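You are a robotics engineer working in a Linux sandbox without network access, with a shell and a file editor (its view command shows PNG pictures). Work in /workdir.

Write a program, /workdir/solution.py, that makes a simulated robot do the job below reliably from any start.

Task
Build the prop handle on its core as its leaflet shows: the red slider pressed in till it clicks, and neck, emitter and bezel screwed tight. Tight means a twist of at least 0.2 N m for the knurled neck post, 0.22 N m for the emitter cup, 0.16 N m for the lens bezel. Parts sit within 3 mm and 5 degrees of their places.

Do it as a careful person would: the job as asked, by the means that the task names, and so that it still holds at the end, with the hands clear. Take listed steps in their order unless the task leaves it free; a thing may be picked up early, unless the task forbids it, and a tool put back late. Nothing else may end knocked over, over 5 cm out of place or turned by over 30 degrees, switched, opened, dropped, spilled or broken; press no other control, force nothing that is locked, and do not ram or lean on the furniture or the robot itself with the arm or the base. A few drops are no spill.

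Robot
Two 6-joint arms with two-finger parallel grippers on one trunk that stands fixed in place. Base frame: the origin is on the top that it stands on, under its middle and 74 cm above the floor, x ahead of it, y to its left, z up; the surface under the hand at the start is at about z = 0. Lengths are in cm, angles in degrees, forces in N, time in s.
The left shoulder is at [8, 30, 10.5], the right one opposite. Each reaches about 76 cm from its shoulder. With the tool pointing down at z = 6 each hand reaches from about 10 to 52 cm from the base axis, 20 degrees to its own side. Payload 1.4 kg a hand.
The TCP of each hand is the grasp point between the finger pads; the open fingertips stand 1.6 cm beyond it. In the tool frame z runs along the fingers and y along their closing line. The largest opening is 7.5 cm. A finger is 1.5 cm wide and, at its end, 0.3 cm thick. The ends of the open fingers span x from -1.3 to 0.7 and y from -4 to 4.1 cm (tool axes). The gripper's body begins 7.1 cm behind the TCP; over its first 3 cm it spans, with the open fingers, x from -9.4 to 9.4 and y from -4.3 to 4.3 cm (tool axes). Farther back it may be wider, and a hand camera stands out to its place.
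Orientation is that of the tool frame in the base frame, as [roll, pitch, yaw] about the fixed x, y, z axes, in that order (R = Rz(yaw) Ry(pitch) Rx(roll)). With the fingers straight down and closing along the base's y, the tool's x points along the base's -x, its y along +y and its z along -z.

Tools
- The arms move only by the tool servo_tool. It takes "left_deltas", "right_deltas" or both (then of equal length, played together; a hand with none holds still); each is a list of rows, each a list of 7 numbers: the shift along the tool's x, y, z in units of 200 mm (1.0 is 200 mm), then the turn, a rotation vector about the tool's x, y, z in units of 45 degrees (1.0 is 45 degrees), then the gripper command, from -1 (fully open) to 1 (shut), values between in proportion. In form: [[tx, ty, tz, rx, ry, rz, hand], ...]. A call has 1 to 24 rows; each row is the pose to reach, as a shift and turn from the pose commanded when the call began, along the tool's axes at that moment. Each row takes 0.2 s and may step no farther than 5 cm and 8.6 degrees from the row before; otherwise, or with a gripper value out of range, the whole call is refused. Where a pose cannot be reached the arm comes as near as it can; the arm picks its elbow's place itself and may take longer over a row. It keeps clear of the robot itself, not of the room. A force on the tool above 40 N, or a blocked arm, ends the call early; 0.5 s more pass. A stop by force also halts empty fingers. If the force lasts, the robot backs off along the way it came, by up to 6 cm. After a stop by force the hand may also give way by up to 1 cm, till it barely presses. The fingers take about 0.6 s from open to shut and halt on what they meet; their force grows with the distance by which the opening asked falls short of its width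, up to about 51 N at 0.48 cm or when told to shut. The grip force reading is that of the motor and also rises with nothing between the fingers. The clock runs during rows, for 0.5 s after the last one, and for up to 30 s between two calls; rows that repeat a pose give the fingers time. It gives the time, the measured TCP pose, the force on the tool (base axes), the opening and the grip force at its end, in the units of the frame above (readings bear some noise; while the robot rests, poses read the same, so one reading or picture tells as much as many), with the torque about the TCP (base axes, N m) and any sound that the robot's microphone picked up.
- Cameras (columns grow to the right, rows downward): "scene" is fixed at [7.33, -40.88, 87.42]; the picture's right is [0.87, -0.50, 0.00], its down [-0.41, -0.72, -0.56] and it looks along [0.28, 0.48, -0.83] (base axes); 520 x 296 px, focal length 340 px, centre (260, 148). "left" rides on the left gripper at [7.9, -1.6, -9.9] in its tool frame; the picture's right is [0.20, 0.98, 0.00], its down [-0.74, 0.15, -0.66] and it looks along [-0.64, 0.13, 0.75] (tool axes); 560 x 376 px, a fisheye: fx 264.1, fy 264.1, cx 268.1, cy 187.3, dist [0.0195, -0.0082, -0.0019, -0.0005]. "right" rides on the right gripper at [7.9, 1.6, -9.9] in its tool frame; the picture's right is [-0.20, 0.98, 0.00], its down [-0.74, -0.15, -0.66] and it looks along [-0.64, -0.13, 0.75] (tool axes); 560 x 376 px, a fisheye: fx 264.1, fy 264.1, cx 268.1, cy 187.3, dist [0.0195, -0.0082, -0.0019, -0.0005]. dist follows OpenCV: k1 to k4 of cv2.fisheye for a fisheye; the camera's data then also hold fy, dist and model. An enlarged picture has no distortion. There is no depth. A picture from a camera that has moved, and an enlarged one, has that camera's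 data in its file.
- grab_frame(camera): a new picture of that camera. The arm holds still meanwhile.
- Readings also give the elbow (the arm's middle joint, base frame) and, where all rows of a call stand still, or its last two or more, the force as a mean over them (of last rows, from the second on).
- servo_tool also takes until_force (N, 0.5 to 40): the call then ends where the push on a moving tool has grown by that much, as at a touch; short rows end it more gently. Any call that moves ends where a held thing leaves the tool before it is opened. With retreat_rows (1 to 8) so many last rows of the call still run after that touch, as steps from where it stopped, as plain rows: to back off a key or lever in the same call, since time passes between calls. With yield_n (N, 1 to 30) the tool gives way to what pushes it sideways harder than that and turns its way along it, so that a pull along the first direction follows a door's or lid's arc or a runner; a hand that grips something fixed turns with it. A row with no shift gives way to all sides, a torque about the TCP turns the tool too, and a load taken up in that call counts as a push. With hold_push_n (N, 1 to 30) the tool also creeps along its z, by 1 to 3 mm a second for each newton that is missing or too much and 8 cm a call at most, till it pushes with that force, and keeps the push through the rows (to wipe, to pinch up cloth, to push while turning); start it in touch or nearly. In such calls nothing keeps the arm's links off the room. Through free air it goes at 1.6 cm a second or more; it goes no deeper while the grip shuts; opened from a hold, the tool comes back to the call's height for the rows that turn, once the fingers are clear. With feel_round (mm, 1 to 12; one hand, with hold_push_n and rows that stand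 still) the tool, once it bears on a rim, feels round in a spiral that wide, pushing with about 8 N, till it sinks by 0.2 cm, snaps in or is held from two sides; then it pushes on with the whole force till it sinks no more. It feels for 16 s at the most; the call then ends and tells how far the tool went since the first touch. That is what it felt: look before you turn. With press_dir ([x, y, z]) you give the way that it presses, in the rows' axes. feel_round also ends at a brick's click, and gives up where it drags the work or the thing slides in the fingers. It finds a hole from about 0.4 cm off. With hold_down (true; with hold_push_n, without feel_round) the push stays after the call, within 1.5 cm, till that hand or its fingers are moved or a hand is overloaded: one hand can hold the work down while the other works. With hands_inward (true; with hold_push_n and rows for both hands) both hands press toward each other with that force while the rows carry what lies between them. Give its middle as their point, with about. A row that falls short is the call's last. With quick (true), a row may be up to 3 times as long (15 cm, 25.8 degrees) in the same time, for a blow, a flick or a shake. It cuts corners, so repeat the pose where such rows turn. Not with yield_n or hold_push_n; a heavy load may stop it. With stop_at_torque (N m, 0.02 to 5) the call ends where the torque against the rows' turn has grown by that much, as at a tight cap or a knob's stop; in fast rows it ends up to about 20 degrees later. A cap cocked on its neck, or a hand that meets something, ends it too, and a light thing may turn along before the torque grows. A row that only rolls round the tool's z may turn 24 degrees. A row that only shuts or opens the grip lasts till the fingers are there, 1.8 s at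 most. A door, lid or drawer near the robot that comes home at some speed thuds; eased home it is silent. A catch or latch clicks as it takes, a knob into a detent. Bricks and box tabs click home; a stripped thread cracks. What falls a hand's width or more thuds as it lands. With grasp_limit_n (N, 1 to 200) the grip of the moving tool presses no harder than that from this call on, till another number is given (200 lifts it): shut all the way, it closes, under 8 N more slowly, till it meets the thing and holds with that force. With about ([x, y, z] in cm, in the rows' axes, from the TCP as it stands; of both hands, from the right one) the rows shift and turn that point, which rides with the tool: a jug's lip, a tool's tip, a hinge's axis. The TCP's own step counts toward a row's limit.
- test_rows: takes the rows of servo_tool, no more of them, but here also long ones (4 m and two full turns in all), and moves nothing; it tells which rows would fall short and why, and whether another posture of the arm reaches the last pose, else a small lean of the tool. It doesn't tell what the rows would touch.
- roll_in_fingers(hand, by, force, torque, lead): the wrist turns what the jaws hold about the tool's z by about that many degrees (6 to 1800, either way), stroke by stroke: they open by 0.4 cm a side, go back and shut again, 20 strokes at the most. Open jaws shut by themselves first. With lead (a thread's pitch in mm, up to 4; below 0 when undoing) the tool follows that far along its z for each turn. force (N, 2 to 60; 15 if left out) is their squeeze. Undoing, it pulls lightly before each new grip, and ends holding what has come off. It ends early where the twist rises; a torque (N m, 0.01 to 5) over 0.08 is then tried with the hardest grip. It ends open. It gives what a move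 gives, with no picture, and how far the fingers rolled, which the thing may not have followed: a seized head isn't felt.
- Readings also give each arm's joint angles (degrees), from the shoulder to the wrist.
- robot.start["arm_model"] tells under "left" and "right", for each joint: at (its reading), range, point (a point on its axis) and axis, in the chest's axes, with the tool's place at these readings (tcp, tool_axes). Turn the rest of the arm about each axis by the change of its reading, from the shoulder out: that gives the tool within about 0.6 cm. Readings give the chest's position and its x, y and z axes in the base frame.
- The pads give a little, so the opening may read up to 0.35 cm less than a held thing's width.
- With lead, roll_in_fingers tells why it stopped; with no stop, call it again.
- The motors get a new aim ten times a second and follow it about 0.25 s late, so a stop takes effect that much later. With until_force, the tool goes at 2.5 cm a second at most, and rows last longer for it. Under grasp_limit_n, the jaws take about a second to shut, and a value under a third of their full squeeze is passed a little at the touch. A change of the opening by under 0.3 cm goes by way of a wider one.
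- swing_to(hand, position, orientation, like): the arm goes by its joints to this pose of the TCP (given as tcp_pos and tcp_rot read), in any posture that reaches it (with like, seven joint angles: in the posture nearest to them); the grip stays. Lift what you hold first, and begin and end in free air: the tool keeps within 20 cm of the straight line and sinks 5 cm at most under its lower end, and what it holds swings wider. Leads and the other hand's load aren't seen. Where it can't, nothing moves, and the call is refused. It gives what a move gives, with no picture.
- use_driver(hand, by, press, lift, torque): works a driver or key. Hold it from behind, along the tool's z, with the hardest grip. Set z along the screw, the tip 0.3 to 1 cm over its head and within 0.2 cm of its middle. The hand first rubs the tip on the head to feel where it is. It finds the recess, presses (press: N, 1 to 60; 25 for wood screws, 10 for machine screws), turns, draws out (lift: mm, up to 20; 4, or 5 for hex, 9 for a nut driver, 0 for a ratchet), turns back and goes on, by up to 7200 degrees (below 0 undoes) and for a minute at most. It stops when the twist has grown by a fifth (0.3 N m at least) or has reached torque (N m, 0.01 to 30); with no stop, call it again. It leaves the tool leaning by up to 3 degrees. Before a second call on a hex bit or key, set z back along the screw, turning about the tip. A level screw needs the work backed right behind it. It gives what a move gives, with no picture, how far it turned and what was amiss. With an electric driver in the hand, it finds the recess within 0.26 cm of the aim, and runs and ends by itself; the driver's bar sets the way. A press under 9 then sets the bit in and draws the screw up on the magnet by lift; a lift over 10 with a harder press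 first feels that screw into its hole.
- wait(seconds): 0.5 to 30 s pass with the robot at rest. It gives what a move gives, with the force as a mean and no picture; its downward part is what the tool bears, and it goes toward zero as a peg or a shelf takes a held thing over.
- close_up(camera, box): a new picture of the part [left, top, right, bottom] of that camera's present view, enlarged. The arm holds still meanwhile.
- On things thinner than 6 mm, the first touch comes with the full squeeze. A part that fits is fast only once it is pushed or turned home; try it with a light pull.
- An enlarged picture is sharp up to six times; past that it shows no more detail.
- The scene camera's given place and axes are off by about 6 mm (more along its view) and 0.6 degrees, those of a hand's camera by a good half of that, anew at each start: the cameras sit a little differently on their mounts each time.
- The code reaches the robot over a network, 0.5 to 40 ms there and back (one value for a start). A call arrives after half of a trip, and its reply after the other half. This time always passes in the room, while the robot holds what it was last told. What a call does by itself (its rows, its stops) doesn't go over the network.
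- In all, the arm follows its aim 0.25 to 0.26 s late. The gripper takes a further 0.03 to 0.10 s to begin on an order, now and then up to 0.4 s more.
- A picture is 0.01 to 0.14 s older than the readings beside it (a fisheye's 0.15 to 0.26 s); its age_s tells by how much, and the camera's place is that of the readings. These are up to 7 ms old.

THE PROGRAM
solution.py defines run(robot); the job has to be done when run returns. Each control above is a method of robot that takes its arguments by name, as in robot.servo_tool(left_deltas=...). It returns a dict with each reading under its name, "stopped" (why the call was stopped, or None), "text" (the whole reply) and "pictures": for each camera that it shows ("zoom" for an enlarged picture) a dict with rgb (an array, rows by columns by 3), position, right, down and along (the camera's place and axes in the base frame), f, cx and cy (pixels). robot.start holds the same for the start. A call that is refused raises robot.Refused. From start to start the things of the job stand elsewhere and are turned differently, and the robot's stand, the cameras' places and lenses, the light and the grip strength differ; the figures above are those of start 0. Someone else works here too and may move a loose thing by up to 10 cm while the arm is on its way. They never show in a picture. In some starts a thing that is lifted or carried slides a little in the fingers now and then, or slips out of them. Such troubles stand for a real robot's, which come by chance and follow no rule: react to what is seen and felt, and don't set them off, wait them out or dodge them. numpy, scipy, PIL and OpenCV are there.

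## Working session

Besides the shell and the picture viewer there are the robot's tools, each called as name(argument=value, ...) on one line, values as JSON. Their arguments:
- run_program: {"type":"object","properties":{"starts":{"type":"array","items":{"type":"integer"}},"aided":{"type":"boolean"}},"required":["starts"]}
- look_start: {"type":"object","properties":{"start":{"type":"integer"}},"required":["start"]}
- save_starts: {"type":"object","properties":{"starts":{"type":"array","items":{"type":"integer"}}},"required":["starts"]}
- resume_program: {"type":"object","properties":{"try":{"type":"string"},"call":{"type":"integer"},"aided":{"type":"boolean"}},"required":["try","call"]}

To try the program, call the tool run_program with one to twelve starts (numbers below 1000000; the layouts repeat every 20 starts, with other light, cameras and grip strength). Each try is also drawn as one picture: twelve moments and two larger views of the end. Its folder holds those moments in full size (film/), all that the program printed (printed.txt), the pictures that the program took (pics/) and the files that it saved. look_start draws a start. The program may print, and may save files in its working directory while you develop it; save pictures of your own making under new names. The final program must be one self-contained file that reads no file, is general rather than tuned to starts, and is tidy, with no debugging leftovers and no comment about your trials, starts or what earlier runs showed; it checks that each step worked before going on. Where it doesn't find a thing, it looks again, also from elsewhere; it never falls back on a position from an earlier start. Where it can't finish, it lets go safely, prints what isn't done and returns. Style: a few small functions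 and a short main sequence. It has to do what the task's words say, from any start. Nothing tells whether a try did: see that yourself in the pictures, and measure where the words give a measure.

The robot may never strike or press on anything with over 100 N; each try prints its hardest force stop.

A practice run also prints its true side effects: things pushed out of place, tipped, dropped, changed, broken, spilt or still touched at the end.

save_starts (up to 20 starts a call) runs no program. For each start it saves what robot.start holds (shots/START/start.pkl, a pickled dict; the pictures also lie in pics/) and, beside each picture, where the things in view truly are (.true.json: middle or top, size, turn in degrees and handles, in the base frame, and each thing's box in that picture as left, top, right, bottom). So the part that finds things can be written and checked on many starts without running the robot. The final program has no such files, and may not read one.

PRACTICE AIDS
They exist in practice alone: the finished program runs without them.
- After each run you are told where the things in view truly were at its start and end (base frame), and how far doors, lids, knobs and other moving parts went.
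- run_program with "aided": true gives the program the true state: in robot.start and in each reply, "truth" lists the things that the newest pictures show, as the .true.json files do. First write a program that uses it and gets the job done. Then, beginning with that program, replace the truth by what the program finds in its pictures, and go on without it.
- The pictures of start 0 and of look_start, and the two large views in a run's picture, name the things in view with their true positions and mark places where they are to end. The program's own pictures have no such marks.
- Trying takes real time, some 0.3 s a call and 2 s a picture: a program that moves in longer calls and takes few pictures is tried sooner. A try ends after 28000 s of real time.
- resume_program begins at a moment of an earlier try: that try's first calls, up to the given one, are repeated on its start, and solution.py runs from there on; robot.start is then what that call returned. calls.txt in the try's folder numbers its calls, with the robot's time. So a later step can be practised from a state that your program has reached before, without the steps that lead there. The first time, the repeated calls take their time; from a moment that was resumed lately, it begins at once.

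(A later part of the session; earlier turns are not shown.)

```bash
cd /workdir; cat src/e_plan.py; cat tools/dbg.py; cat exp/e10.py; cat tools/plan2.py
```

```text
# ---------------------------------------------------------------- planning moves

PAD = 1.1  # a part is gripped so far beyond the TCP
STEP = 7.2  # five such turns lead from one flat of a part to the next


def gripping(name, heading, lean):
    """The hand's pose in the frame of a part that it grips."""
    middle = ACROSS[name][0] if name in ACROSS and heading % 180 == 90 else 0
    return pose((middle, 0, GRIPS[name][0]), leaning(heading, lean)) @ pose((0, 0, -PAD))


def above(T, distance):
    """A pose of the hand from which it comes down on to T, square to its closing line."""
    return pose(distance * unit(UP - T[2, 1] * T[:3, 1])) @ T


def is_across(name, grasp):
    return name in ACROSS and abs(grasp[0, 1]) > .995


def width_of(name, grasp):
    """How wide a part is between the fingers."""
    return (ACROSS if is_across(name, grasp) else GRIPS)[name][1]


def bearing(arm, p):
    """The heading from the arm's shoulder to a point."""
    return np.degrees(np.arctan2(p[1] - SHOULDER[1] * arm.side, p[0] - SHOULDER[0]))


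def fits(arm, poses, gap, obstacles, margin=.15, room=4):
    return all(arm.room(T) > room for T in poses) and all(arm.clearance(T, gap, obstacles, limit=margin) >= margin for T in poses)


def reaches(arm, kit, part, grasp):
    """Whether the open fingers can come down round a part with this grasp, and close on it alone."""
    G, width = above(part.T @ grasp, .15), width_of(part.name, grasp)
    if len(part.shapes) > 1 and isinstance(part.shapes[0], Lathe) and not is_across(part.name, grasp):
        lug = [Body('lug', [Hull(corners_of(part.name, 1))], part.T)]
        if not (fits(arm, [G], width, lug, .05) and fits(arm, [G], width + 1.6, lug, .35)):
            return False
    others = kit.obstacles(part)
    return fits(arm, [G, above(G, 2), above(G, 5)], width + 1.6, others, .1) and fits(arm, [G], width, others, -.1)


def grasps(arms, kit, part, leans, best_slant, whim):
    """Arms and grasps with which a part can be taken as it lies: the handiest first, give or take whim."""
    options, random = [], np.random.default_rng(whim)
    for heading, lean in product(range(-180, 180, 90 if part.name == 'slider' else 9), leans):
        G = part.T @ gripping(part.name, heading, lean)
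        tips = apply(G, list(product((-.66, .66), np.array([-.5, .5]) * (width_of(part.name, inv(part.T) @ G) + 2.2), [1.6])))
        lift, slant = max(0, *(kit.floor(tip, .2) - tip[2] for tip in tips)), angle(G[:3, 2], -UP)
        if lift < .65 and abs(G[2, 1]) < .4 and slant < 62:
            cost = 3 * abs(slant - best_slant) + 100 * (lift + abs(G[2, 1])) + 25 * (heading % 36 != 18) + 15 * (heading % 2)
            for arm in arms:
                effort = abs(wrapped(heading_of(G) - bearing(arm, part.p))) - 3 * arm.side * part.p[1]
                options.append((cost + effort + 40 * whim * random.random(), arm, inv(part.T) @ above(G, lift)))
    return ((arm, grasp) for _, arm, grasp in sorted(options, key=lambda option: option[0]) if reaches(arm, kit, part, grasp))


def seats_for(arm, kit, name, grasp, seat, entry):
    """The widest range of turns of a seat, clockwise and a STEP apart, to which an arm can bring a part with this grasp."""
    def works(turn, heights):
        way = [raised(seat @ pose(R=rot(2, turn)), dz) @ grasp for dz in heights]
        return fits(arm, way, width_of(name, grasp) + 1, kit.obstacles(), .05, 5)

    natural, entering = bearing(arm, seat[:3, 3]) - heading_of(seat @ grasp), (entry + 2.5, entry, max(entry - 1.5, 0))
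    turns = [0] if name in CLOCKED else natural - STEP * np.arange(-10, 11)
    good = np.array([turn for turn in turns if works(turn, (0, THREAD) if name in SCREWED else entering)])
    good = max(np.split(good, np.flatnonzero(np.diff(good) < -1.5 * STEP) + 1), key=len)
    return [seat @ pose(R=rot(2, turn)) for turn in good] if len(good) and works(good[len(good) // 2], entering) else []


def plan(arms, kit, part, seat, entry, whim):
    """An arm and a grasp that take a part as it lies and bring it to its seat, and the seats that they reach; or None."""
    on_core, hopeless = np.linalg.norm((part.p - kit.stack[0].p)[:2]) < 1, set()
    for arm, grasp in grasps(arms, kit, part, range(25, 65, 5), 55 if on_core else 40, whim):
        kind = arm.name, *np.round(grasp[0 if part.name in CLOCKED else 2, :3], 3)
        seats = [] if kind in hopeless else seats_for(arm, kit, part.name, grasp, seat, entry)
        if len(seats) > (10 if part.name in SCREWED else 0 if part.name in CLOCKED else 3):
            return arm, grasp, seats
        hopeless.add(kind)
    return None


def placings(arm, kit, load, places, whim, anyhow=False):
    """A held part as an arm can put it down for either arm: upright, else lying with its top toward that arm, else anyhow."""
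    options, grasp, random, done = [], inv(load.T), np.random.default_rng(whim), set()
    for (i, place), side in product(enumerate(places), (1, -1)):
        own, taker = (np.array(SHOULDER) * [[1, arm.side, 0], [1, side, 0]] - place * [1, 1, 0])
        strains = np.abs(np.linalg.norm([own, taker], axis=1) - 35)
        for turn, lean in product(range(-90, 91, 30), (0, 15, 30, 45)) if strains.max() < 11 else ():
            R = leaning(bearing(arm, place) + turn, lean) @ load.T[:3, :3]
            tilt, cost = angle(R[:, 2], UP), .2 * abs(turn) + strains.mean() + 5 * whim * random.random()
            if tilt < (50 if load.name in TWO_SIDED else 25) and load.name != 'slider':
                options.append((cost + tilt, (i, 0), R))
            elif abs(tilt - 90) < 20 and load.name not in TWO_SIDED:
                options.append((cost + 60 + abs(tilt - 90) + angle(R[:, 2], taker), (i, side), R))
            elif anyhow:
                options.append((cost + 300, (i, side), R))
    for _, kind, R in sorted(options, key=lambda option: option[0]):
        part = None if kind in done else resting(load.name, R, places[kind[0]])
        if part and fits(arm, [raised(part.T, dz) @ grasp for dz in (.5, 4)], width_of(load.name, grasp) + 1.2, kit.obstacles(), .1):
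            done.add(kind)
            yield part


def settled(part, kit):
    """How a part that is put down a little aslant will come to rest."""
    axis = part.T[:3, 2]
    turn = np.cross(axis, np.sign(axis[2]) * UP if abs(axis[2]) > .6 else unit(axis * [1, 1, 0]))
    return resting(part.name, rotv(unit(turn) * np.arcsin(np.linalg.norm(turn))) @ part.T[:3, :3],
                   np.r_[part.middle[:2], kit.ground(part.middle)])


def hands_at(arm, corners, spacing=1.5):
    """The hand's poses on the way through some sets of joint angles."""
    poses = []
    for a, b in zip(corners, corners[1:]):
        n = int(np.abs(b - a) @ [.8, .8, .7, .4, .3, .15] / spacing / 1.3) + 1
        poses += [arm.model.tool(q, 0) for q in np.linspace(a, b, n + 1)[1:]]
    return poses


def route(arm, goal, obstacles, load=None):
    """A way by the joints to a pose that keeps clear of the obstacles: the shortest of some random ones."""
    ends, gap, random = (arm.target, goal), max(arm.gap, arm.opening), np.random.default_rng(0)
    first, last = (arm.model.aim(T, 0) for T in ends)
    spare = [arm.clearance(T, gap, obstacles, load) - .1 for T in ends]

    def clear(T):
        need = min(1.5, *(s + .25 * np.linalg.norm((T - end)[:3, 3]) for s, end in zip(spare, ends)))
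        return arm.clearance(T, gap, obstacles, load, need) >= need

    def detour(size):
        shares = np.sort(random.uniform(0, 1, random.integers(1, 3)))
        offset = size * (random.normal(size=6) * [1, .7, .7, 1, 1, .5] + [0, -1, -.3, .5, 0, 0])
        return [first, *(np.clip(first + s * (last - first) + offset, *(LIMITS + [[6], [-6]])) for s in shares), last]

    ways = [[first, last]] + [detour(size) for size in np.linspace(3, 28, 400)]
    for way in sorted(ways, key=lambda way: np.linalg.norm(np.diff(way, axis=0) * [1, 1, 1, .5, .4, .2], axis=1).sum()):
        poses = hands_at(arm, way)
        if all(clear(T) for start in (2, 0, 1, 3) for T in poses[start::4]):
            return hands_at(arm, way, 3.)
    raise Trouble(f'the {arm.name} arm finds no free way')



# ======== development hooks
import pickle, time, os
np.set_printoptions(precision=2,suppress=True,linewidth=200)
LOG=[]; NFIT=[0]; TAG=['']; NCALL=[0]
def draw(view,bodies,blockers=(),col=(255,0,255),im=None,scale=1):
    if im is None: im=cv2.resize(view.rgb,None,fx=scale,fy=scale,interpolation=cv2.INTER_CUBIC)
    for u in outline(view,bodies,blockers,5/scale)[1]: cv2.circle(im,tuple(np.round(((u+.5)*scale-.5)*16).astype(int)),10,col,-1,shift=4)
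    return im
def slim(v):
    w=copy.copy(v); w.rgb=cv2.imencode('.png',v.rgb)[1]; w.tones=w.gradients=None; return w.__dict__
def bslim(bs): return [(b.name,b.T.copy()) for b in bs if hasattr(b,'name')]
_init=Fit.__init__
def _fit(self,views,bodies,origin,C,blockers=(),*a,**k):
    t=time.process_time(); _init(self,views,bodies,origin,C,blockers,*a,**k)
    if OFFLINE: return
    os.makedirs('fits',exist_ok=True); n=NFIT[0]; NFIT[0]+=1
    ims=[draw(v,self.moved(self.x),blockers) for v in views]; h=max(i.shape[0] for i in ims)
    im=np.hstack([np.pad(i if i.shape[0]==296 else i[::-1,::-1],((0,h-i.shape[0]),(0,0),(0,0))) for i in ims])[...,::-1].copy()
    name=bodies[0].name if len(bodies)==1 else f'{len(bodies)} bodies'
    cv2.putText(im,f'{n} c{NCALL[0]} {TAG[0]} {name} s={self.score:.2f}',(3,14),0,.5,(0,255,255),1); cv2.imwrite(f'fits/{n:03d}.jpg',im)
    pickle.dump(dict(views=[slim(v) for v in views],bodies=bslim(bodies),origin=origin,C=C,blockers=bslim(blockers),x=self.x,score=self.score),open(f'fits/{n:03d}.pkl','wb'))
    TRACE(f'fit {n} {name} s={self.score:.2f} x={self.x[:3]} {np.degrees(self.x[3:])} cpu {time.process_time()-t:.1f}')
Fit.__init__=_fit
OFFLINE=False
def TRACE(*a):
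    with open('trace.txt','a') as f: print(f'[{NCALL[0]}]',*a,file=f)
def say(*a): print(*a); TRACE(*a)
class Spy:
    def __init__(s,robot): s.robot=robot; s.start=robot.start; s.Refused=robot.Refused; s.last=robot.start; s.truth={}
    def __getattr__(s,k):
        f=getattr(s.robot,k)
        def g(**kw):
            NCALL[0]+=1; r=f(**kw)
            if r.get('truth'): s.truth=r['truth']
            if 'time' in r and 'left_tcp_pos' in r:
                s.last=r; n='left' if 'left_deltas' in kw or kw.get('hand')=='left' else 'right'
                extra=[l for l in r['text'].split('\n') if not l.startswith(('left_','right_','time','chest')) and 'joints allow' not in l]
                TRACE(k,n[0],len(kw.get(n+'_deltas',())),{a:b for a,b in kw.items() if 'deltas' not in a} or '','t',r['time'],'p',r[n+'_tcp_pos'],'F',r[n+'_contact_force'],'M',r[n+'_moment'],'gap',r[n+'_finger_gap'],r[n+'_finger_force'],'|',r['stopped'] or '',' '.join(extra)[:400])
            return r
        return g
def save(): pickle.dump(LOG,open('log.pkl','wb'))
import base64,zlib
def truth(robot,name,near):
    ts=robot.truth; ts=ts['things'] if isinstance(ts,dict) and 'things' in ts else ts
    ts=[t for t in ts if name.split()[0] in t['name'] and not (name=='lens' and 'bezel' in t['name'])]
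    if ts: t=min(ts,key=lambda t:np.linalg.norm(np.array(t['centre'])-near)); return (t['centre'],t['yaw'],t['tilt'])
def wrap(cls,name,after=None,before=None):
    f=getattr(cls,name)
    def g(self,*a,**k):
        b=before(self,*a,**k) if before else None
        t=time.process_time(); r=f(self,*a,**k)
        if after: after(self,r,b,time.process_time()-t,*a,**k)
        return r
    setattr(cls,name,g)
def _meas(w,r,b,dt,arm,point,doubt):
    P=arm.T@arm.load.T; x=twist_between(b,P); tr=truth(w.robot,arm.load.name,point)
    TRACE('MEASURE',arm.load.name,'seen',r,'change',x[:3],np.degrees(x[3:]),'at',P[:3,3]-w.kit.stack[0].p,'tilt',round(angle(P[:3,2],UP),1),tr or '')
wrap(Workshop,'measure',_meas,lambda w,arm,*a:arm.T@arm.load.T)
wrap(Workshop,'plan',lambda w,r,b,dt,part,*a:TRACE('NOPLAN',part.name,part.p,round(dt,1)) if r is None else TRACE('CHOOSE',part.name,r[0].name,'heading',round(heading_of(part.T@r[1])),'lean',round(180-angle(r[1][:3,2],UP)),'cpu',round(dt,1)))
wrap(Workshop,'travel',lambda w,r,b,dt,arm,goal,**k:TRACE('TRAVEL',arm.name,goal[:3,3],round(heading_of(goal)),'cpu',round(dt,1)))
wrap(Workshop,'lead_down',lambda w,r,b,dt,arm,seat,*a:TRACE('DOWN',arm.load.name,(arm.T@arm.load.T)[:3,3]-seat[:3,3],a))
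wrap(Workshop,'check_seat',lambda w,r,b,dt,arm,**k:TRACE('SEAT',w.kit.stack[-1].name,round(heading_of(w.kit.stack[-1].T),1),truth(w.robot,w.kit.stack[-1].name,w.kit.stack[-1].p) or ''))
wrap(Workshop,'set_down',lambda w,r,b,dt,arm:TRACE('SETDOWN',arm.T[:3,3],'cpu',round(dt,1)))
wrap(Workshop,'pick',None,lambda w,arm,part,g:TRACE('PICK',part.name,arm.name,part.middle,'tilt',round(part.tilt),'heading',round(heading_of(part.T@g)),'slant',round(angle((part.T@g)[:3,2],-UP)),'lean',round(180-angle(g[:3,2],UP))))
def things(w,eye,point,keys,r=7):
    eye.look(point,r); ts=w.robot.truth; ts=ts['things'] if isinstance(ts,dict) and 'things' in ts else ts
    TRACE('TRUTH',[(t['name'],t['centre'],t['yaw'],t['tilt']) for t in ts if any(k in t['name'] for k in keys)])
_rec=recognise
def recognise(view,name,spot,kit,blockers,guess=None):
    global OFFLINE
    was,OFFLINE=OFFLINE,True; t=time.process_time(); p=_rec(view,name,spot,kit,blockers,guess); OFFLINE=was
    if not was:
        os.makedirs('rec',exist_ok=True); pickle.dump(dict(view=slim(view),name=name,spot=spot,K=kit.board.p[:2],parts=bslim([q for q in kit.parts if q is not guess]),guess=guess and guess.T,blockers=bslim(blockers),stack=bslim(kit.stack)),open(f'rec/{NCALL[0]:04d}.pkl','wb'))
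        cv2.imwrite(f'rec/{NCALL[0]:04d}.jpg',draw(view,[p] if p else [body('peg',spot-2*UP)],blockers)[::-1,::-1,::-1])
        TRACE('RECOGNISE',name,spot,p and (p.middle,round(angle(p.T[:3,2],UP))),'cpu',round(time.process_time()-t,1))
    return p
wrap(Arm,'servo',lambda a,r,b,dt,commands,**k:LOG.append(dict(n=NCALL[0],side=a.side,cmd=inverse(commands[-1],a.side),q=a.q,F=a.force,M=a.moment,stopped=r['stopped'],opt=k,T=a.T,gap=a.gap)))
def dump(w,extra=None):
    B=lambda bs:[(b.name,b.T,b.loose) for b in bs]
    d=dict(K=w.kit.board.p[:2],parts=B(w.kit.parts),stack=B(w.kit.stack),n=NCALL[0],extra=extra,worker=w.arms.index(w.worker),arms=[])
    for a in w.arms:
        e={k:v for k,v in a.__dict__.items() if k not in('robot','fisheye','model','load')}
        e['fish']={k:v for k,v in a.fisheye.__dict__.items() if k not in('rgb','tones','gradients')}; e['model']=a.model.__dict__; d['arms'].append(e)
    os.makedirs('ck',exist_ok=True); pickle.dump(d,open(f'ck/{NCALL[0]:04d}_{extra}.pkl','wb'))
def undump(robot,d):
    def B(l):
        out=[Body(n,SHAPES[n],T) for n,T,_ in l]
        for b,x in zip(out,l): b.loose=x[2]
        return out
    arms=[]
    for e in d['arms']:
        a=Arm.__new__(Arm); a.__dict__.update(e); a.robot=robot; a.fisheye=View.__new__(View); a.fisheye.__dict__.update(e['fish'])
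        a.model=Calibration.__new__(Calibration); a.model.__dict__.update(e['model']); a.load=None; arms.append(a)
    global Arm_
    init=Arm.__init__; it=iter(arms); Arm.__init__=lambda s,*a:s.__dict__.update(next(it).__dict__); w=Workshop(robot); Arm.__init__=init
    w.kit=Kit(d['K']); w.kit.parts,w.kit.stack=B(d['parts']),B(d['stack']); NCALL[0]=d['n']; w.worker=w.arms[d['worker']]
    return w

import re
START=int((re.findall(r'start(\d+)',os.getcwd()) or [-1])[-1])
DROPS={}
CK=None; UPTO=20
#CONFIG
_run=run
def print(*a,**k):
    import builtins; builtins.print(*a,**k)
    if not k: TRACE('SAY',*a)
say=print
def run(robot):
    robot=Spy(robot); TRACE('cwd',os.getcwd(),START); drops=list(DROPS.get(START,())); rnd=np.random.default_rng(abs(START))
    wrap(Workshop,'tighten',lambda w,r,b,dt,a,*k:TRACE('TIGHT',r,k[-1]))
    def before(w,name,z): TAG[0]=name; TRACE('MOUNT',name,robot.last['time'],'cpu',round(time.process_time()),'wall',round(time.time()-T0)); dump(w,name.split()[0])
    def after(w,r,b,dt,name,z):
        if robot.truth and name in SCREWED: things(w,w.other(w.worker),w.kit.stack[0].p+(z-6)*UP,('belt','housing',name),14)
    T0=time.time(); wrap(Workshop,'mount',after,before)
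    _travel=Workshop.travel
    def travel(w,arm,goal,**k):
        if arm.load and arm.load.name in drops:
            drops.remove(arm.load.name); way=route(arm,goal,w.around(arm),arm.load); arm.follow(way[:max(1,int(len(way)*rnd.uniform(.2,.75)))]); arm.grip(arm.gap+1); arm.grip(0)
            raise Trouble(f'test drop of the {arm.load.name} at {arm.T[:3,3]}')
        return _travel(w,arm,goal,**k)
    Workshop.travel=travel
    try:
        if CK:
            w=undump(robot,pickle.loads(zlib.decompress(base64.b64decode(CK))))
            for step in LEAFLET[len(w.kit.stack)-1:UPTO]: w.mount(*step)
            for arm in w.arms: w.park(arm)
        elif UPTO<20:
            w=Workshop(robot); w.survey()
            for step in LEAFLET[:UPTO]: w.mount(*step)
        else: _run(robot)
    except Exception:
        import traceback; say(traceback.format_exc()[-600:])
    robot.grab_frame(camera='scene'); TRACE('END',robot.last['time'],'cpu',round(time.process_time()),'wall',round(time.time()-T0))
import sys; sys.path.insert(0,'/workdir/tools')
from off import *
from kk import KK
class R: pass
r=R(); r.start=pickle.load(open('/workdir/shots/0/start.pkl','rb')); lib.TRACE=lambda *a:None
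def setup(K,name):
    w=Workshop(r); w.kit=kit=Kit(np.array(K))
    for n,z in LEAFLET:
        part=next((p for p in kit.parts if p.name==n),None)
        if part: kit.parts.remove(part)
        w.seat,w.entry=kit.seat(n,z)
        if n==name: return w
        kit.stack.append(Body(n,SHAPES[n],w.seat))
def chain(w,part):
    out=[]; kit=w.kit
    for w.mishaps in range(6):
        way=w.plan(part)
        if way: return out+[f'OK {way[0].name[0]} lean {180-angle(way[1][:3,2],UP):.0f} slant {angle((part.T@way[1])[:3,2],-UP):.0f}']
        places=kit.free_places()
        for arm,g in grasps(w.arms,kit,part,range(-180,180,15),45 if part.tilt>135 else 0,w.mishaps):
            if any(placings(arm,kit,part.at(inv(g)),places,0)): break
        else: return out+['NO GRASP']
        ways=list(placings(arm,kit,part.at(inv(g)),places,w.mishaps,True))
        put=next((p for p in ways[:30] if w.plan(settled(p,kit))),ways[0]); part=settled(put,kit); out.append(f'{arm.name[0]}>{part.middle[:2].round()} t{put.tilt:.0f}')
    return out+['LOOP']
if __name__=='__main__':
  if sys.argv[1]=='true':
    import json
    for s in range(20):
        d={}
        for f in glob.glob(f'/workdir/shots/{s}/**/*.true.json',recursive=True):
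            t=json.load(open(f)); t=t['things'] if isinstance(t,dict) and 'things' in t else t
            for x in t:
                for k,n in (('lamp','lamp'),('green','lens')):
                    if k in x['name']: d[n]=x
        for n,x in d.items():
            w=setup(KK[s],n); c=np.array(x['centre']); c[2]=w.kit.ground(c); t=time.time()
            print(s,n,c,chain(w,resting(n,rot(2,x['yaw'])@rot(1,x['tilt']),c)),round(time.time()-t),flush=True)
  else:
    rng=np.random.default_rng(int(sys.argv[1]))
    for i in range(int(sys.argv[2])):
        K=KK[rng.integers(20)]; n=rng.choice(sys.argv[3].split(',')); w=setup(K,n); tilt=rng.choice(eval(sys.argv[4]))
        if n in TWO_SIDED: tilt=0
        if n=='slider': tilt=90
        while True:
            c=np.array([rng.uniform(11,52),rng.uniform(-46,K[1]+12),0]); c[2]=w.kit.ground(c); p=resting(n,rot(2,rng.uniform(0,360))@rot(1,tilt),c)
            if w.kit.ground(c,2)==w.kit.ground(c,-2) and all(o.clearance(np.array([[*c+3*UP,2.8],[*c+1.5*UP,1.4]]),0)>=0 for o in w.kit.obstacles(w.kit.board)): break
        t=time.time(); print(K,n,tilt,c.round(),chain(w,p),round(time.time()-t),flush=True)
```

```bash
cd /workdir; cat src/c_arm.py
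```

```text
# ---------------------------------------------------------------- the arms

LIMITS = np.array([[-148, -88, 2, -88, 2, -118], [173, 118, 175, 88, 178, 118]], float)
SHOULDER, UPPER_ARM, FOREARM, WRIST, HAND = (6, 30, 10.5), 26.4, (24.5, 0, 6), 7.39, (4.4, 0, 16.64)
MASSES, STIFFNESS = np.array([1.5, 1., .45, .4, .7]), np.radians([80, 80, 80, 20, 10, 10])  # kg; N m a degree
OPEN = 7.5


def leaning(heading, lean):
    """The hand's orientation with its fingers leaning away from straight down, toward heading."""
    return rot(2, heading) @ rot(1, 180 - lean)


def forward(q, side):
    """The TCP's pose, and a point and the axis of each joint."""
    turret = rot(2, -side * q[0])
    base = np.array(SHOULDER) * [1, side, 1]
    shoulder = base + turret @ [2, 0, 0]
    elbow = shoulder + turret @ rot(1, q[1]) @ [0, 0, UPPER_ARM]
    knuckle = elbow + turret @ rot(1, q[1] + q[2] - 90) @ FOREARM
    pitched = turret @ rot(1, q[1] + q[2] + q[3] - 90)
    wrist = knuckle + pitched @ [WRIST, 0, 0]
    R = pitched @ rot(2, side * (q[4] - 90)) @ rot(0, -side * q[5]) @ rot(1, 90)
    axes = [-side * UP, turret[:, 1], turret[:, 1], turret[:, 1], side * pitched[:, 2], -side * R[:, 2]]
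    return pose(wrist + R @ HAND, R), np.array([base, shoulder, elbow, knuckle, wrist, wrist]), np.array(axes)


def inverse(T, side):
    """The joint angles for a pose of the TCP; far beyond the limits where the arm is too short."""
    w = T[:3, 3] - T[:3, :3] @ HAND - np.array(SHOULDER) * [1, side, 1]
    azimuth = np.degrees(np.arctan2(w[1], w[0]))
    R = rot(2, -azimuth) @ T[:3, :3]
    pitch = wrapped(np.degrees(np.arctan2(-R[2, 2], R[0, 2])) - 90) + 90
    yaw = np.degrees(np.arcsin(np.clip(R[1, 2], -1, 1)))
    roll = (rot(1, pitch) @ rot(2, yaw)).T @ R[:, 1]
    x, _, z = rot(2, -azimuth) @ w - [2, 0, 0] - rot(1, pitch) @ [WRIST, 0, 0]
    forearm = np.linalg.norm(FOREARM)
    cosine = (x * x + z * z - UPPER_ARM ** 2 - forearm ** 2) / (2 * UPPER_ARM * forearm)
    if abs(cosine) > 1:
        return np.full(6, 999.)
    bend = np.arccos(cosine)
    q2 = np.degrees(np.arctan2(x, z) - np.arctan2(forearm * np.sin(bend), UPPER_ARM + forearm * np.cos(bend)))
    q3 = np.degrees(bend + np.arctan2(FOREARM[2], FOREARM[0]))
    return np.array([-side * azimuth, q2, q3, pitch - q2 - q3 + 90, 90 + side * yaw,
                     -side * np.degrees(np.arctan2(roll[2], roll[1]))])


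def gravity(q, side):
    """The torque of the arm's weight on each joint."""
    T, points, axes = forward(q, side)
    masses = [*(points[1:4] + points[2:5]) / 2, points[4] + 2 * T[:3, 2], apply(T, [-3.5, 0, -9])]
    levers = (np.array(masses)[None] - points[:, None]) * (np.triu(np.ones((6, 5)), -1) * MASSES)[..., None]
    return -.0981 * (np.cross(levers.sum(1), UP) * axes).sum(1)


class Calibration:
    """A Kalman filter on how an arm differs from its readings.

    Its state: each joint's offset, sag under load and play, the camera's seat, and the kit's place from the arm.
    """
    MEAN = np.r_[np.zeros(6), 0, .05, .1, .55, .65, .3, .1, .07, .07, .07, .04, .04, np.zeros(12)]
    SIGMA = np.r_[1.5, 2, 2, 2, 2, 2.5, .001, .03, .04, .15, .3, .1, np.full(6, .04),
                  .35, .35, .35, np.radians([.35, .35, .35]), 1.2, 1.2, .2, np.radians([.2, .5, .01])]
    REST = np.array([.06, .06, .06, .12, .12, .15])

    def __init__(self, side, lens):
        self.side, self.lens, self.x, self.C = side, lens, self.MEAN.copy(), np.diag(self.SIGMA ** 2)

    def error(self, q, play, x):
        return x[:6] + x[6:12] * gravity(q, self.side) - x[12:18] * play

    def stand(self, x):
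        return twist(x[24:], np.array(SHOULDER) * [1, self.side, 1])

    def tool(self, q, play, x=None):
        x = self.x if x is None else x
        return self.stand(x) @ forward(q + self.error(q, play, x), self.side)[0]

    def seat(self, x=None):
        """The camera's displacement on the hand."""
        return twist((self.x if x is None else x)[18:24], self.lens)

    def aim(self, T, play):
        """The joint angles to ask for, so that the TCP truly comes to T."""
        q = inverse(inv(self.stand(self.x)) @ T, self.side)
        return q - self.error(q - self.x[:6], play, self.x)

    def camera_errors(self, q, play):
        """How the camera's twist depends on the state, and the covariance of what the state leaves unexplained."""
        def camera(x):
            return self.tool(q, play, x) @ self.seat(x) @ pose(self.lens)
        here = camera(self.x)
        J = np.array([twist_between(here, camera(self.x + 1e-4 * e)) / 1e-4 for e in np.eye(len(self.x))]).T
        return J, J[:, :6] * self.REST ** 2 @ J[:, :6].T + spread(.04, .08)

    def learn(self, J, rest, fit):
        """Takes in a fit of bodies to a view: the camera is off by the opposite twist."""
        self.x, self.C = fit.update(self.x, self.C, -J, rest)


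@lru_cache(None)
def finger(sign):
    """A finger's shapes, with the tip of its pad at y = 0: a thin wedge and the rib behind it."""
    wedge = [(.66, 0, 1.6), (-.65, 0, 1.6), (.66, .29, 1.6), (-.65, .29, 1.6),
             (.66, .23, -6), (-6.9, .23, -6), (.66, 1.6, -6), (-6.9, .6, -6)]
    rib = [(.66, .04, .6), (-1.3, .04, .6), (.66, .23, -6), (-6.5, .23, -6), (.66, 2.77, -6), (-6.5, 2.3, -6)]
    return [Hull(np.array(corners) * [1, sign, 1]) for corners in (wedge, rib)]


@lru_cache(None)
def hand_spheres(side):
    """Spheres (x, y, z, radius) that cover the shut hand, and how far each moves with the opening."""
    rows = [(x, y, -8, 2.3, 0) for x in (-1.3, -4.4, -7.4) for y in (-2.6, 0, 2.6)] + [(-4.4, 0, z, 3.6, 0) for z in (-12, -16.6)]
    rows += [(7.9, -1.6 * side, -9.9, 1.9, 0)] + [(x, -.2 * x * side, -11.5 + .15 * x, 1.3, 0) for x in (1, 3, 5)]
    for z in (1.6, 1.1, .5, -.2, -1, -2, -3.3, -4.6, -6):
        back = (1.6 - z) / 7.6
        for x in np.linspace(.66, -.65 - 6.25 * back, 3 + int(4 * back)):
            for y in (.23 * back, max(.29 + 1.31 * back, .29 - .414 * z)):
                rows += [(x, sign * y, z, .3 * back, sign / 2) for sign in (-1, 1)]
    return np.array(rows)


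class Arm:
    """One arm. Poses are true ones, in the frame of the kit as the cameras see it."""

    def __init__(self, robot, name):
        self.robot, self.name, self.side = robot, name, 1 if name == 'left' else -1
        self.opening, self.play, self.load, self.watching, self.clicked = OPEN, np.zeros(6), None, None, False
        self.read(robot.start)
        self.commanded = self.reading
        self.fisheye = View(robot.start['pictures'][name])
        self.mount = inv(self.reading) @ self.fisheye.T
        self.model = Calibration(self.side, self.mount[:3, 3])

    def read(self, reply):
        R = Rotation.from_euler('xyz', reply[self.name + '_tcp_rot'], degrees=True).as_matrix()
        self.reading = pose(reply[self.name + '_tcp_pos'], R)
        self.q, self.gap = inverse(self.reading, self.side), reply[self.name + '_finger_gap']
        self.force, self.moment = np.array(reply[self.name + '_contact_force']), np.array(reply[self.name + '_moment'])

    @property
    def T(self):
        return self.model.tool(self.q, self.play)

    @property
    def target(self):
        return self.model.tool(inverse(self.commanded, self.side), self.play)

    def room(self, T):
        """How many degrees the joint that is nearest to a limit has left at this pose."""
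        q = self.model.aim(T, 0)
        return min((q - LIMITS[0]).min(), (LIMITS[1] - q).min(), q[2] - 25)

    def spheres(self, T, gap, load=None):
        """Spheres that cover upper arm (5), forearm (6), wrist and hand at a pose, and the load: a body at its pose in the hand."""
        hand, (_, joints, axes) = hand_spheres(self.side), forward(self.model.aim(T, 0), self.side)
        shoulder, elbow, knuckle, wrist = apply(self.model.stand(self.model.x), joints[1:5])
        corner = knuckle + rotv(axes[1] * np.arctan2(FOREARM[2], FOREARM[0])) @ unit(elbow - knuckle) * FOREARM[0]
        rows = [np.c_[np.linspace(shoulder, elbow, 5), (7.5, 5, 5, 5, 5.5)],
                np.c_[np.linspace(corner, knuckle, 6), (5.5, 4.5, 4.5, 4.5, 4.5, 4.5)],
                np.c_[np.linspace(knuckle, wrist, 3)[1:] + np.outer((4.5, 6), axes[4] * self.side), (3.6, 4)],
                np.c_[apply(T, hand[:, :3] + np.outer(hand[:, 4], (0, gap, 0))), hand[:, 3]]]
        rows += [[[*apply(T @ load.T, shape.middle), shape.extent]] for shape in (load.shapes[:2] if load else ())]
        return np.concatenate(rows)

    def clearance(self, T, gap, obstacles, load=None, limit=2.):
        """How far the arm keeps from the obstacles and from itself, if that is under limit."""
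        upper_arm, spheres = np.split(self.spheres(T, gap, load), [4])
        limit = Spheres(upper_arm).clearance(spheres[7:], limit)
        for obstacle in obstacles:
            limit = obstacle.clearance(spheres, limit)
            if limit < -.5:
                break
        return limit

    def servo(self, commands, free=True, **options):
        """Plays poses as the motors read them. In free air, the next move makes up for what this one fell short."""
        for first in range(0, len(commands), 24):
            batch = commands[first:first + 24]
            steps = [twist_between(np.eye(4), inv(self.commanded) @ T) for T in batch]
            rows = [[*map(float, x[:3] / 20), *map(float, np.degrees(x[3:]) / 45), 1 - 2 * self.opening / OPEN] for x in steps]
            try:
                reply = self.robot.servo_tool(**{self.name + '_deltas': rows}, **options)
            except self.robot.Refused as refusal:
                raise Trouble(f'a move of the {self.name} arm was refused: {refusal}')
            reply['stopped'] = reply['stopped'] or ('out of reach' if 'out of reach' in reply['text'] else None)
            before = self.q
            self.read(reply)
            self.clicked |= any(sound in reply['text'].partition('heard:')[2] for sound in ('click', 'snap'))
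            for change in np.diff([before, *([self.q] if reply['stopped'] else [inverse(T, self.side) for T in batch])], axis=0):
                self.play = np.clip(self.play + change / .7, -1, 1)
            self.commanded = self.reading if reply['stopped'] else batch[-1]
            if reply['stopped']:
                break
        if free:
            self.commanded = twist(.6 * twist_between(self.commanded, self.reading), self.commanded[:3, 3]) @ self.commanded
        return reply

    def command(self, T):
        return forward(self.model.aim(T, self.play), self.side)[0]

    def follow(self, poses, step=4., turn=7., rest=0, **options):
        """Moves through poses along straight lines, in rows of at most step cm and turn degrees."""
        commands, here = [], self.target
        for T in poses:
            x = twist_between(here, T)
            n = int(np.ceil(max(np.linalg.norm(x[:3]) / step, np.degrees(np.linalg.norm(x[3:])) / turn, 1e-3)))
            commands += [self.command(twist(x * k / n, here[:3, 3]) @ here) for k in range(1, n + 1)]
            here = T
        return self.servo(commands + commands[-1:] * rest, **options)

    def settle(self, T, tolerance=.06):
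        """Goes to a pose nearby, till the readings agree with it."""
        for _ in range(4):
            self.follow([T], step=1.5, rest=1)
            if np.linalg.norm(self.T[:3, 3] - T[:3, 3]) < tolerance:
                break

    def press(self, T, force):
        """Presses straight down at a pose: the command lies as far off as the soft joints give way."""
        q = self.model.aim(T, self.play)
        _, points, axes = forward(q, self.side)
        torques = (np.cross(T[:3, 3] - points, -force * UP) * axes).sum(1) / 100
        self.servo([forward(q + torques * (1 / STIFFNESS + self.model.x[6:12]), self.side)[0]] * 3, free=False)

    def grip(self, opening, **options):
        self.opening = float(np.clip(opening, 0, OPEN))
        return self.servo([self.commanded], free=False, **options)

    def holds(self):
        return abs(self.gap - width_of(self.load.name, inv(self.load.T))) < .4

    def rest(self):
        """Stands still for so long that a picture shows the present pose."""
        self.servo([self.commanded] * 2, free=False)

    def fingers(self, T=None, gap=None):
        T, gap = self.T if T is None else T, self.gap if gap is None else gap
        return [Body('finger', finger(sign), T @ pose((0, sign * gap / 2, 0))) for sign in (-1, 1)]

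    def look(self, point=None, radius=0.):
        """A view from the hand's camera: the whole of it, or enlarged to radius cm round a point."""
        seated = self.T @ self.model.seat()
        if point is None:
            return View(self.robot.grab_frame(camera=self.name)['pictures'][self.name], seated @ self.mount)
        self.fisheye.T = seated @ self.mount
        half = np.clip(self.fisheye.f * np.arctan2(radius, np.linalg.norm(point - self.fisheye.eye)), 36, 180)
        middle = np.clip(self.fisheye.project(point), half, self.fisheye.size - half)
        box = [int(v) for v in (*(middle - half), *(middle + half))]
        return View(self.robot.close_up(camera=self.name, box=box)['pictures']['zoom'], seated @ self.mount)

    def register(self, view, bodies, blockers=(), enough=.4, doubt=.03):
        """Fits a view to bodies whose places are known within doubt, and learns from it. Gives the fit if it is good."""
        J, rest = self.model.camera_errors(self.q, self.play)
        rest = rest + spread(doubt, doubt)
        fit = Fit([view], bodies, view.eye, J @ self.model.C @ J.T + rest, blockers)
        if fit.score < enough:
            return None
        self.model.learn(J, rest, fit)
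        view.T = inv(fit.motion) @ view.T
        return fit

    def find_fingers(self):
        """Learns the camera's seat from where it sees the open fingers."""
        view = self.look(apply(self.T, [0, 0, 0]), 5.5)
        view.T = inv(self.T) @ view.T
        J, rest = np.eye(len(self.model.x))[18:24], spread(.02, .3)
        fit = Fit([view], self.fingers(np.eye(4)), view.eye, J @ self.model.C @ J.T)
        if fit.score > .3:
            self.model.learn(J, rest, fit)
        return fit.score > .3
```

```bash
cd /workdir; ls runs | tail -20; grep -h "MEASURE" runs/03[123]_*/trace.txt | awk '{for(i=1;i<=NF;i++) if($i=="seen") print $(i+1)}' | sort | uniq -c; grep "seen [01]" runs/03[123]_*/trace.txt | cut -c1-150 | head -40; cat /tmp/sub.py
```

```text
028_start27
028_start28
028_start30
028_start31
028_start32
028_start35
029_start20
030_start28
031_start44
031_start46
031_start49
031_start53
032_start40
032_start44
032_start49
032_start53
033_start60
033_start61
033_start62
033_start63
     11 0
     33 1
    450 2
runs/031_start44/trace.txt:[732] MEASURE lamp seen 1 change [-0.05 -0.09  0.15] [-0.11 -0.29  0.02] at [ 0.02 -0.11 26.43] tilt 0.3 ([33.5, 3.9, 27.5]
runs/031_start44/trace.txt:[736] MEASURE lamp seen 1 change [-0.01  0.03 -0.36] [0.7  0.54 0.01] at [-0.04  0.06 25.82] tilt 0.7 ([33.5, 4.1, 27.2], 1
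runs/031_start46/trace.txt:[382] MEASURE slider seen 1 change [-0.14 -0.03 -0.01] [-0.41  6.19 -0.26] at [-2.78 -0.11 17.62] tilt 6.4 
runs/031_start46/trace.txt:[389] MEASURE slider seen 1 change [ 0.    0.08 -0.08] [0.91 1.67 3.93] at [-2.6   0.01 17.23] tilt 1.8 
runs/031_start46/trace.txt:[395] MEASURE slider seen 1 change [ 0.34 -0.05 -0.01] [-0.17 -2.09 -3.68] at [-2.21  0.   17.36] tilt 2.1 
runs/031_start46/trace.txt:[793] MEASURE lamp seen 0 change [0. 0. 0.] [-0. -0.  0.] at [ 0.01  0.08 26.45] tilt 0.5 ([28.5, -1.0, 27.7], -142.0, 0)
runs/031_start46/trace.txt:[800] MEASURE lamp seen 0 change [0. 0. 0.] [ 0. -0.  0.] at [-0.03 -0.   26.19] tilt 0.2 ([28.6, -1.0, 27.4], -142.0, 0)
runs/031_start46/trace.txt:[804] MEASURE lamp seen 0 change [ 0.  0. -0.] [ 0.  0. -0.] at [-0.04  0.01 26.21] tilt 0.2 ([28.6, -1.0, 27.5], -142.0, 0
runs/031_start46/trace.txt:[808] MEASURE lamp seen 0 change [-0. -0.  0.] [ 0.  0. -0.] at [-0.03  0.01 26.23] tilt 0.3 ([28.6, -1.0, 27.5], -142.0, 0
runs/031_start46/trace.txt:[815] MEASURE lamp seen 1 change [ 0.18 -0.07  0.16] [-1.58 -1.31  0.  ] at [ 0.12 -0.04 26.33] tilt 1.9 ([28.6, -1.0, 27.4
runs/031_start46/trace.txt:[824] MEASURE lamp seen 1 change [-0.09 -0.12 -0.01] [-0.11  0.03 -0.12] at [-0.12 -0.02 26.53] tilt 0.2 ([28.3, -1.0, 27.6
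runs/031_start46/trace.txt:[829] MEASURE lamp seen 1 change [ 0.03  0.06 -0.03] [0.12 0.31 0.1 ] at [ 0.    0.02 26.17] tilt 0.3 ([28.4, -0.9, 27.3], 
runs/031_start46/trace.txt:[836] MEASURE lamp seen 1 change [0.08 0.17 0.01] [ 0.83 -0.03  0.11] at [ 0.11  0.24 26.12] tilt 1.1 ([28.5, -0.8, 27.2], 
runs/031_start46/trace.txt:[840] MEASURE lamp seen 1 change [0.05 0.04 0.08] [-0.05  1.36  0.26] at [ 0.06  0.09 26.26] tilt 1.3 ([28.4, -1.0, 27.3], 
runs/031_start46/trace.txt:[847] MEASURE lamp seen 0 change [ 0. -0.  0.] [ 0.  0. -0.] at [ 0.   -0.01 26.27] tilt 0.2 ([28.3, -1.1, 27.3], -142.0, 1
runs/031_start46/trace.txt:[853] MEASURE lamp seen 1 change [-0.14 -0.2  -0.05] [-1.02 -1.23 -0.08] at [-0.21 -0.05 26.35] tilt 1.3 ([28.2, -1.0, 27.4
runs/031_start46/trace.txt:[858] MEASURE lamp seen 1 change [-0.04 -0.08 -0.03] [ 0.24 -0.33 -0.11] at [-0.2  -0.09 26.15] tilt 0.6 ([28.2, -1.0, 27.2
runs/031_start46/trace.txt:[862] MEASURE lamp seen 1 change [-0.01  0.04  0.02] [-0.06 -0.16  0.02] at [-0.12  0.01 26.18] tilt 0.3 ([28.3, -0.9, 27.2
runs/031_start46/trace.txt:[866] MEASURE lamp seen 1 change [-0.01 -0.01  0.  ] [ 0.01  0.09 -0.  ] at [-0.1   0.04 26.2 ] tilt 0.3 ([28.4, -0.9, 27.3
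runs/031_start46/trace.txt:[871] MEASURE lamp seen 1 change [0.09 0.09 0.01] [-0.05  0.13  0.16] at [-0.02  0.07 26.25] tilt 0.3 ([28.5, -0.9, 27.3], 
runs/031_start46/trace.txt:[880] MEASURE lamp seen 1 change [-0.06 -0.11 -0.02] [-0.08 -0.1  -0.14] at [-0.19  0.01 26.41] tilt 0.5 ([28.3, -0.9, 27.5
runs/031_start46/trace.txt:[887] MEASURE lamp seen 1 change [ 0.01  0.02 -0.01] [ 0.35 -0.12  0.01] at [ 0.03 -0.12 26.15] tilt 0.3 ([28.5, -1.0, 27.2
runs/031_start46/trace.txt:[891] MEASURE lamp seen 0 change [-0.  0. -0.] [ 0. -0.  0.] at [-0.05 -0.11 26.18] tilt 0.2 ([28.4, -1.0, 27.3], -142.0, 2
runs/031_start53/trace.txt:[812] MEASURE lamp seen 1 change [-0.03  0.04  0.  ] [0.45 0.61 0.  ] at [-0.    0.03 26.24] tilt 0.8 ([33.5, 14.0, 27.3], 
runs/031_start53/trace.txt:[819] MEASURE lamp seen 1 change [0.1  0.11 0.01] [ 1.45 -0.61  0.05] at [ 0.14  0.03 26.34] tilt 1.3 ([33.6, 14.0, 27.4], 
runs/031_start53/trace.txt:[823] MEASURE lamp seen 1 change [-0.    0.07 -0.03] [ 0.42 -0.28  0.07] at [ 0.04  0.09 26.21] tilt 0.9 ([33.5, 13.9, 27.3
runs/031_start53/trace.txt:[853] MEASURE lens seen 1 change [-0.05  0.1   0.11] [-0.81 -0.9  -0.1 ] at [-0.2   0.19 27.49] tilt 1.2 ([33.2, 14.2, 28.5
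runs/031_start53/trace.txt:[863] MEASURE lens seen 1 change [-0.    0.    0.06] [0.38 0.84 0.01] at [-0.01 -0.   27.12] tilt 1.1 ([33.4, 13.9, 28.1], 
runs/031_start53/trace.txt:[867] MEASURE lens seen 1 change [-0.03 -0.03 -0.  ] [-0.02  0.1   0.08] at [-0.07 -0.01 27.1 ] tilt 0.2 ([33.4, 13.9, 28.1
runs/031_start53/trace.txt:[871] MEASURE lens seen 1 change [-0.02 -0.07  0.  ] [-0.04 -0.06  0.15] at [ 0.   -0.09 27.12] tilt 0.1 ([33.4, 13.8, 28.1
runs/032_start49/trace.txt:[1393] MEASURE lens seen 1 change [ 0.05  0.12 -0.13] [-0.1   0.32 -0.15] at [ 0.01  0.11 27.22] tilt 0.3 ([33.4, -1.0, 28.
runs/033_start60/trace.txt:[243] MEASURE brass spacer seen 0 change [-0. -0.  0.] [ 0.  0. -0.] at [-0.07  0.06 19.67] tilt 0.5 ([26.5, 15.0, 2.3], -9
runs/033_start60/trace.txt:[250] MEASURE brass spacer seen 1 change [ 0.14 -0.15 -0.05] [ 0.9   0.49 -0.03] at [ 0.07 -0.16 19.3 ] tilt 1.1 ([26.5, 15
runs/033_start60/trace.txt:[257] MEASURE brass spacer seen 1 change [-0.2   0.43 -0.19] [2.1  2.18 0.48] at [-0.18  0.42 19.23] tilt 2.9 ([26.5, 15.0,
runs/033_start60/trace.txt:[263] MEASURE brass spacer seen 0 change [0. 0. 0.] [-0. -0.  0.] at [-0.01 -0.04 19.33] tilt 0.2 ([26.5, 15.0, 2.3], -90.0
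runs/033_start60/trace.txt:[270] MEASURE brass spacer seen 0 change [0. 0. 0.] [ 0.  0. -0.] at [ 0.03 -0.07 19.47] tilt 0.2 ([26.5, 15.0, 2.3], -90.0
runs/033_start60/trace.txt:[301] MEASURE brass spacer seen 0 change [ 0. -0.  0.] [-0.  0.  0.] at [ 0.18 -0.08 20.07] tilt 0.9 ([26.5, 15.0, 2.3], -9
runs/033_start60/trace.txt:[308] MEASURE brass spacer seen 1 change [-0.55  0.45 -0.74] [-0.79 -1.27  0.25] at [-0.21  0.22 19.25] tilt 3.3 ([26.5, 15
runs/033_start60/trace.txt:[315] MEASURE brass spacer seen 0 change [ 0. -0.  0.] [ 0. -0.  0.] at [-0.03 -0.01 19.27] tilt 0.4 ([26.5, 15.0, 2.3], -9
runs/033_start60/trace.txt:[322] MEASURE brass spacer seen 1 change [ 0.17 -0.04 -0.19] [-1.12 -1.03 -0.79] at [ 0.12 -0.05 19.11] tilt 1.5 ([26.5, 15
def sub(f,a,b,n=1):
    f='/workdir/'+f; s=open(f).read(); assert a in s,(f,a); s=s.replace(a,b,n); open(f,'w').write(s)
```

```bash
cd /workdir; grep -B8 -A1 "fingers met" runs/033_*/trace.txt | cut -c1-260 | head -60
```

```text
runs/033_start60/trace.txt-[61] PICK belt ring left [37.2  11.53  2.25] tilt 0 heading -52 slant 40 lean 40
runs/033_start60/trace.txt-[62] servo_tool l 19  t 206.9 p [37.18, 12.63, 7.01] F [-0.1, -0.4, -0.2] M [0.01, 0.07, 0.0] gap 5.01 0.1 |  
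runs/033_start60/trace.txt-[62] TRAVEL left [36.76 12.08  7.09] -52 cpu 0.2
runs/033_start60/trace.txt-[63] fit 26 22 bodies s=0.62 x=[-0.07  0.02  0.04] [-0.01  0.17  0.07] cpu 0.5
runs/033_start60/trace.txt-[64] RECOGNISE belt ring [37.2  11.53  2.25] (array([37.68, 11.1 ,  1.45]), 0) cpu 24.9
runs/033_start60/trace.txt-[65] servo_tool l 4  t 233.8 p [37.62, 12.17, 3.47] F [-0.3, 0.7, 0.3] M [0.05, 0.02, -0.01] gap 5.01 0.0 |  
runs/033_start60/trace.txt-[66] servo_tool l 4 {'until_force': 8} t 235.2 p [37.73, 11.89, 2.84] F [-1.2, -0.2, 0.3] M [-0.03, 0.0, -0.01] gap 5.01 0.0 | stopped in row 4 (left hand): the force on the tool changed by as much as was asked; the commanded pose no
runs/033_start60/trace.txt-[67] servo_tool l 1  t 236.0 p [37.6, 12.45, 5.91] F [-1.2, -0.3, -0.7] M [0.01, -0.05, 0.02] gap 5.01 0.1 |  
runs/033_start60/trace.txt:[67] SAY Mishap: the fingers met something at the belt ring.
runs/033_start60/trace.txt-[67] CHOOSE belt ring left heading -52 lean 40 cpu 0.1
--
runs/033_start62/trace.txt-[59] PICK belt ring left [33.48 -0.22  2.25] tilt 0 heading -44 slant 40 lean 40
runs/033_start62/trace.txt-[60] servo_tool l 23  t 175.9 p [32.96, 0.56, 6.66] F [0.7, -1.1, 0.7] M [0.01, 0.03, 0.01] gap 5.03 0.1 |  
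runs/033_start62/trace.txt-[60] TRAVEL left [32.97  0.27  7.09] -44 cpu 0.3
runs/033_start62/trace.txt-[61] fit 24 22 bodies s=0.64 x=[-0.09 -0.04  0.08] [0.16 0.01 0.09] cpu 0.7
runs/033_start62/trace.txt-[62] RECOGNISE belt ring [33.48 -0.22  2.25] (array([33.9 , -0.7 ,  1.45]), 0) cpu 28.5
runs/033_start62/trace.txt-[63] servo_tool l 4  t 206.5 p [33.19, -0.08, 3.18] F [-0.2, -0.4, -0.1] M [-0.02, -0.01, -0.02] gap 5.03 0.0 |  
runs/033_start62/trace.txt-[64] servo_tool l 4 {'until_force': 8} t 208.0 p [33.19, -0.07, 2.54] F [-1.0, 1.5, 0.4] M [0.01, -0.02, 0.0] gap 5.03 0.0 | stopped in row 4 (left hand): the force on the tool changed by as much as was asked; the commanded pose now 
runs/033_start62/trace.txt-[65] servo_tool l 1  t 208.7 p [33.28, -0.05, 5.51] F [-0.3, 0.1, -0.4] M [0.01, -0.06, -0.02] gap 5.03 0.1 |  
runs/033_start62/trace.txt:[65] SAY Mishap: the fingers met something at the belt ring.
runs/033_start62/trace.txt-[65] CHOOSE belt ring right heading 64 lean 25 cpu 0.2
```

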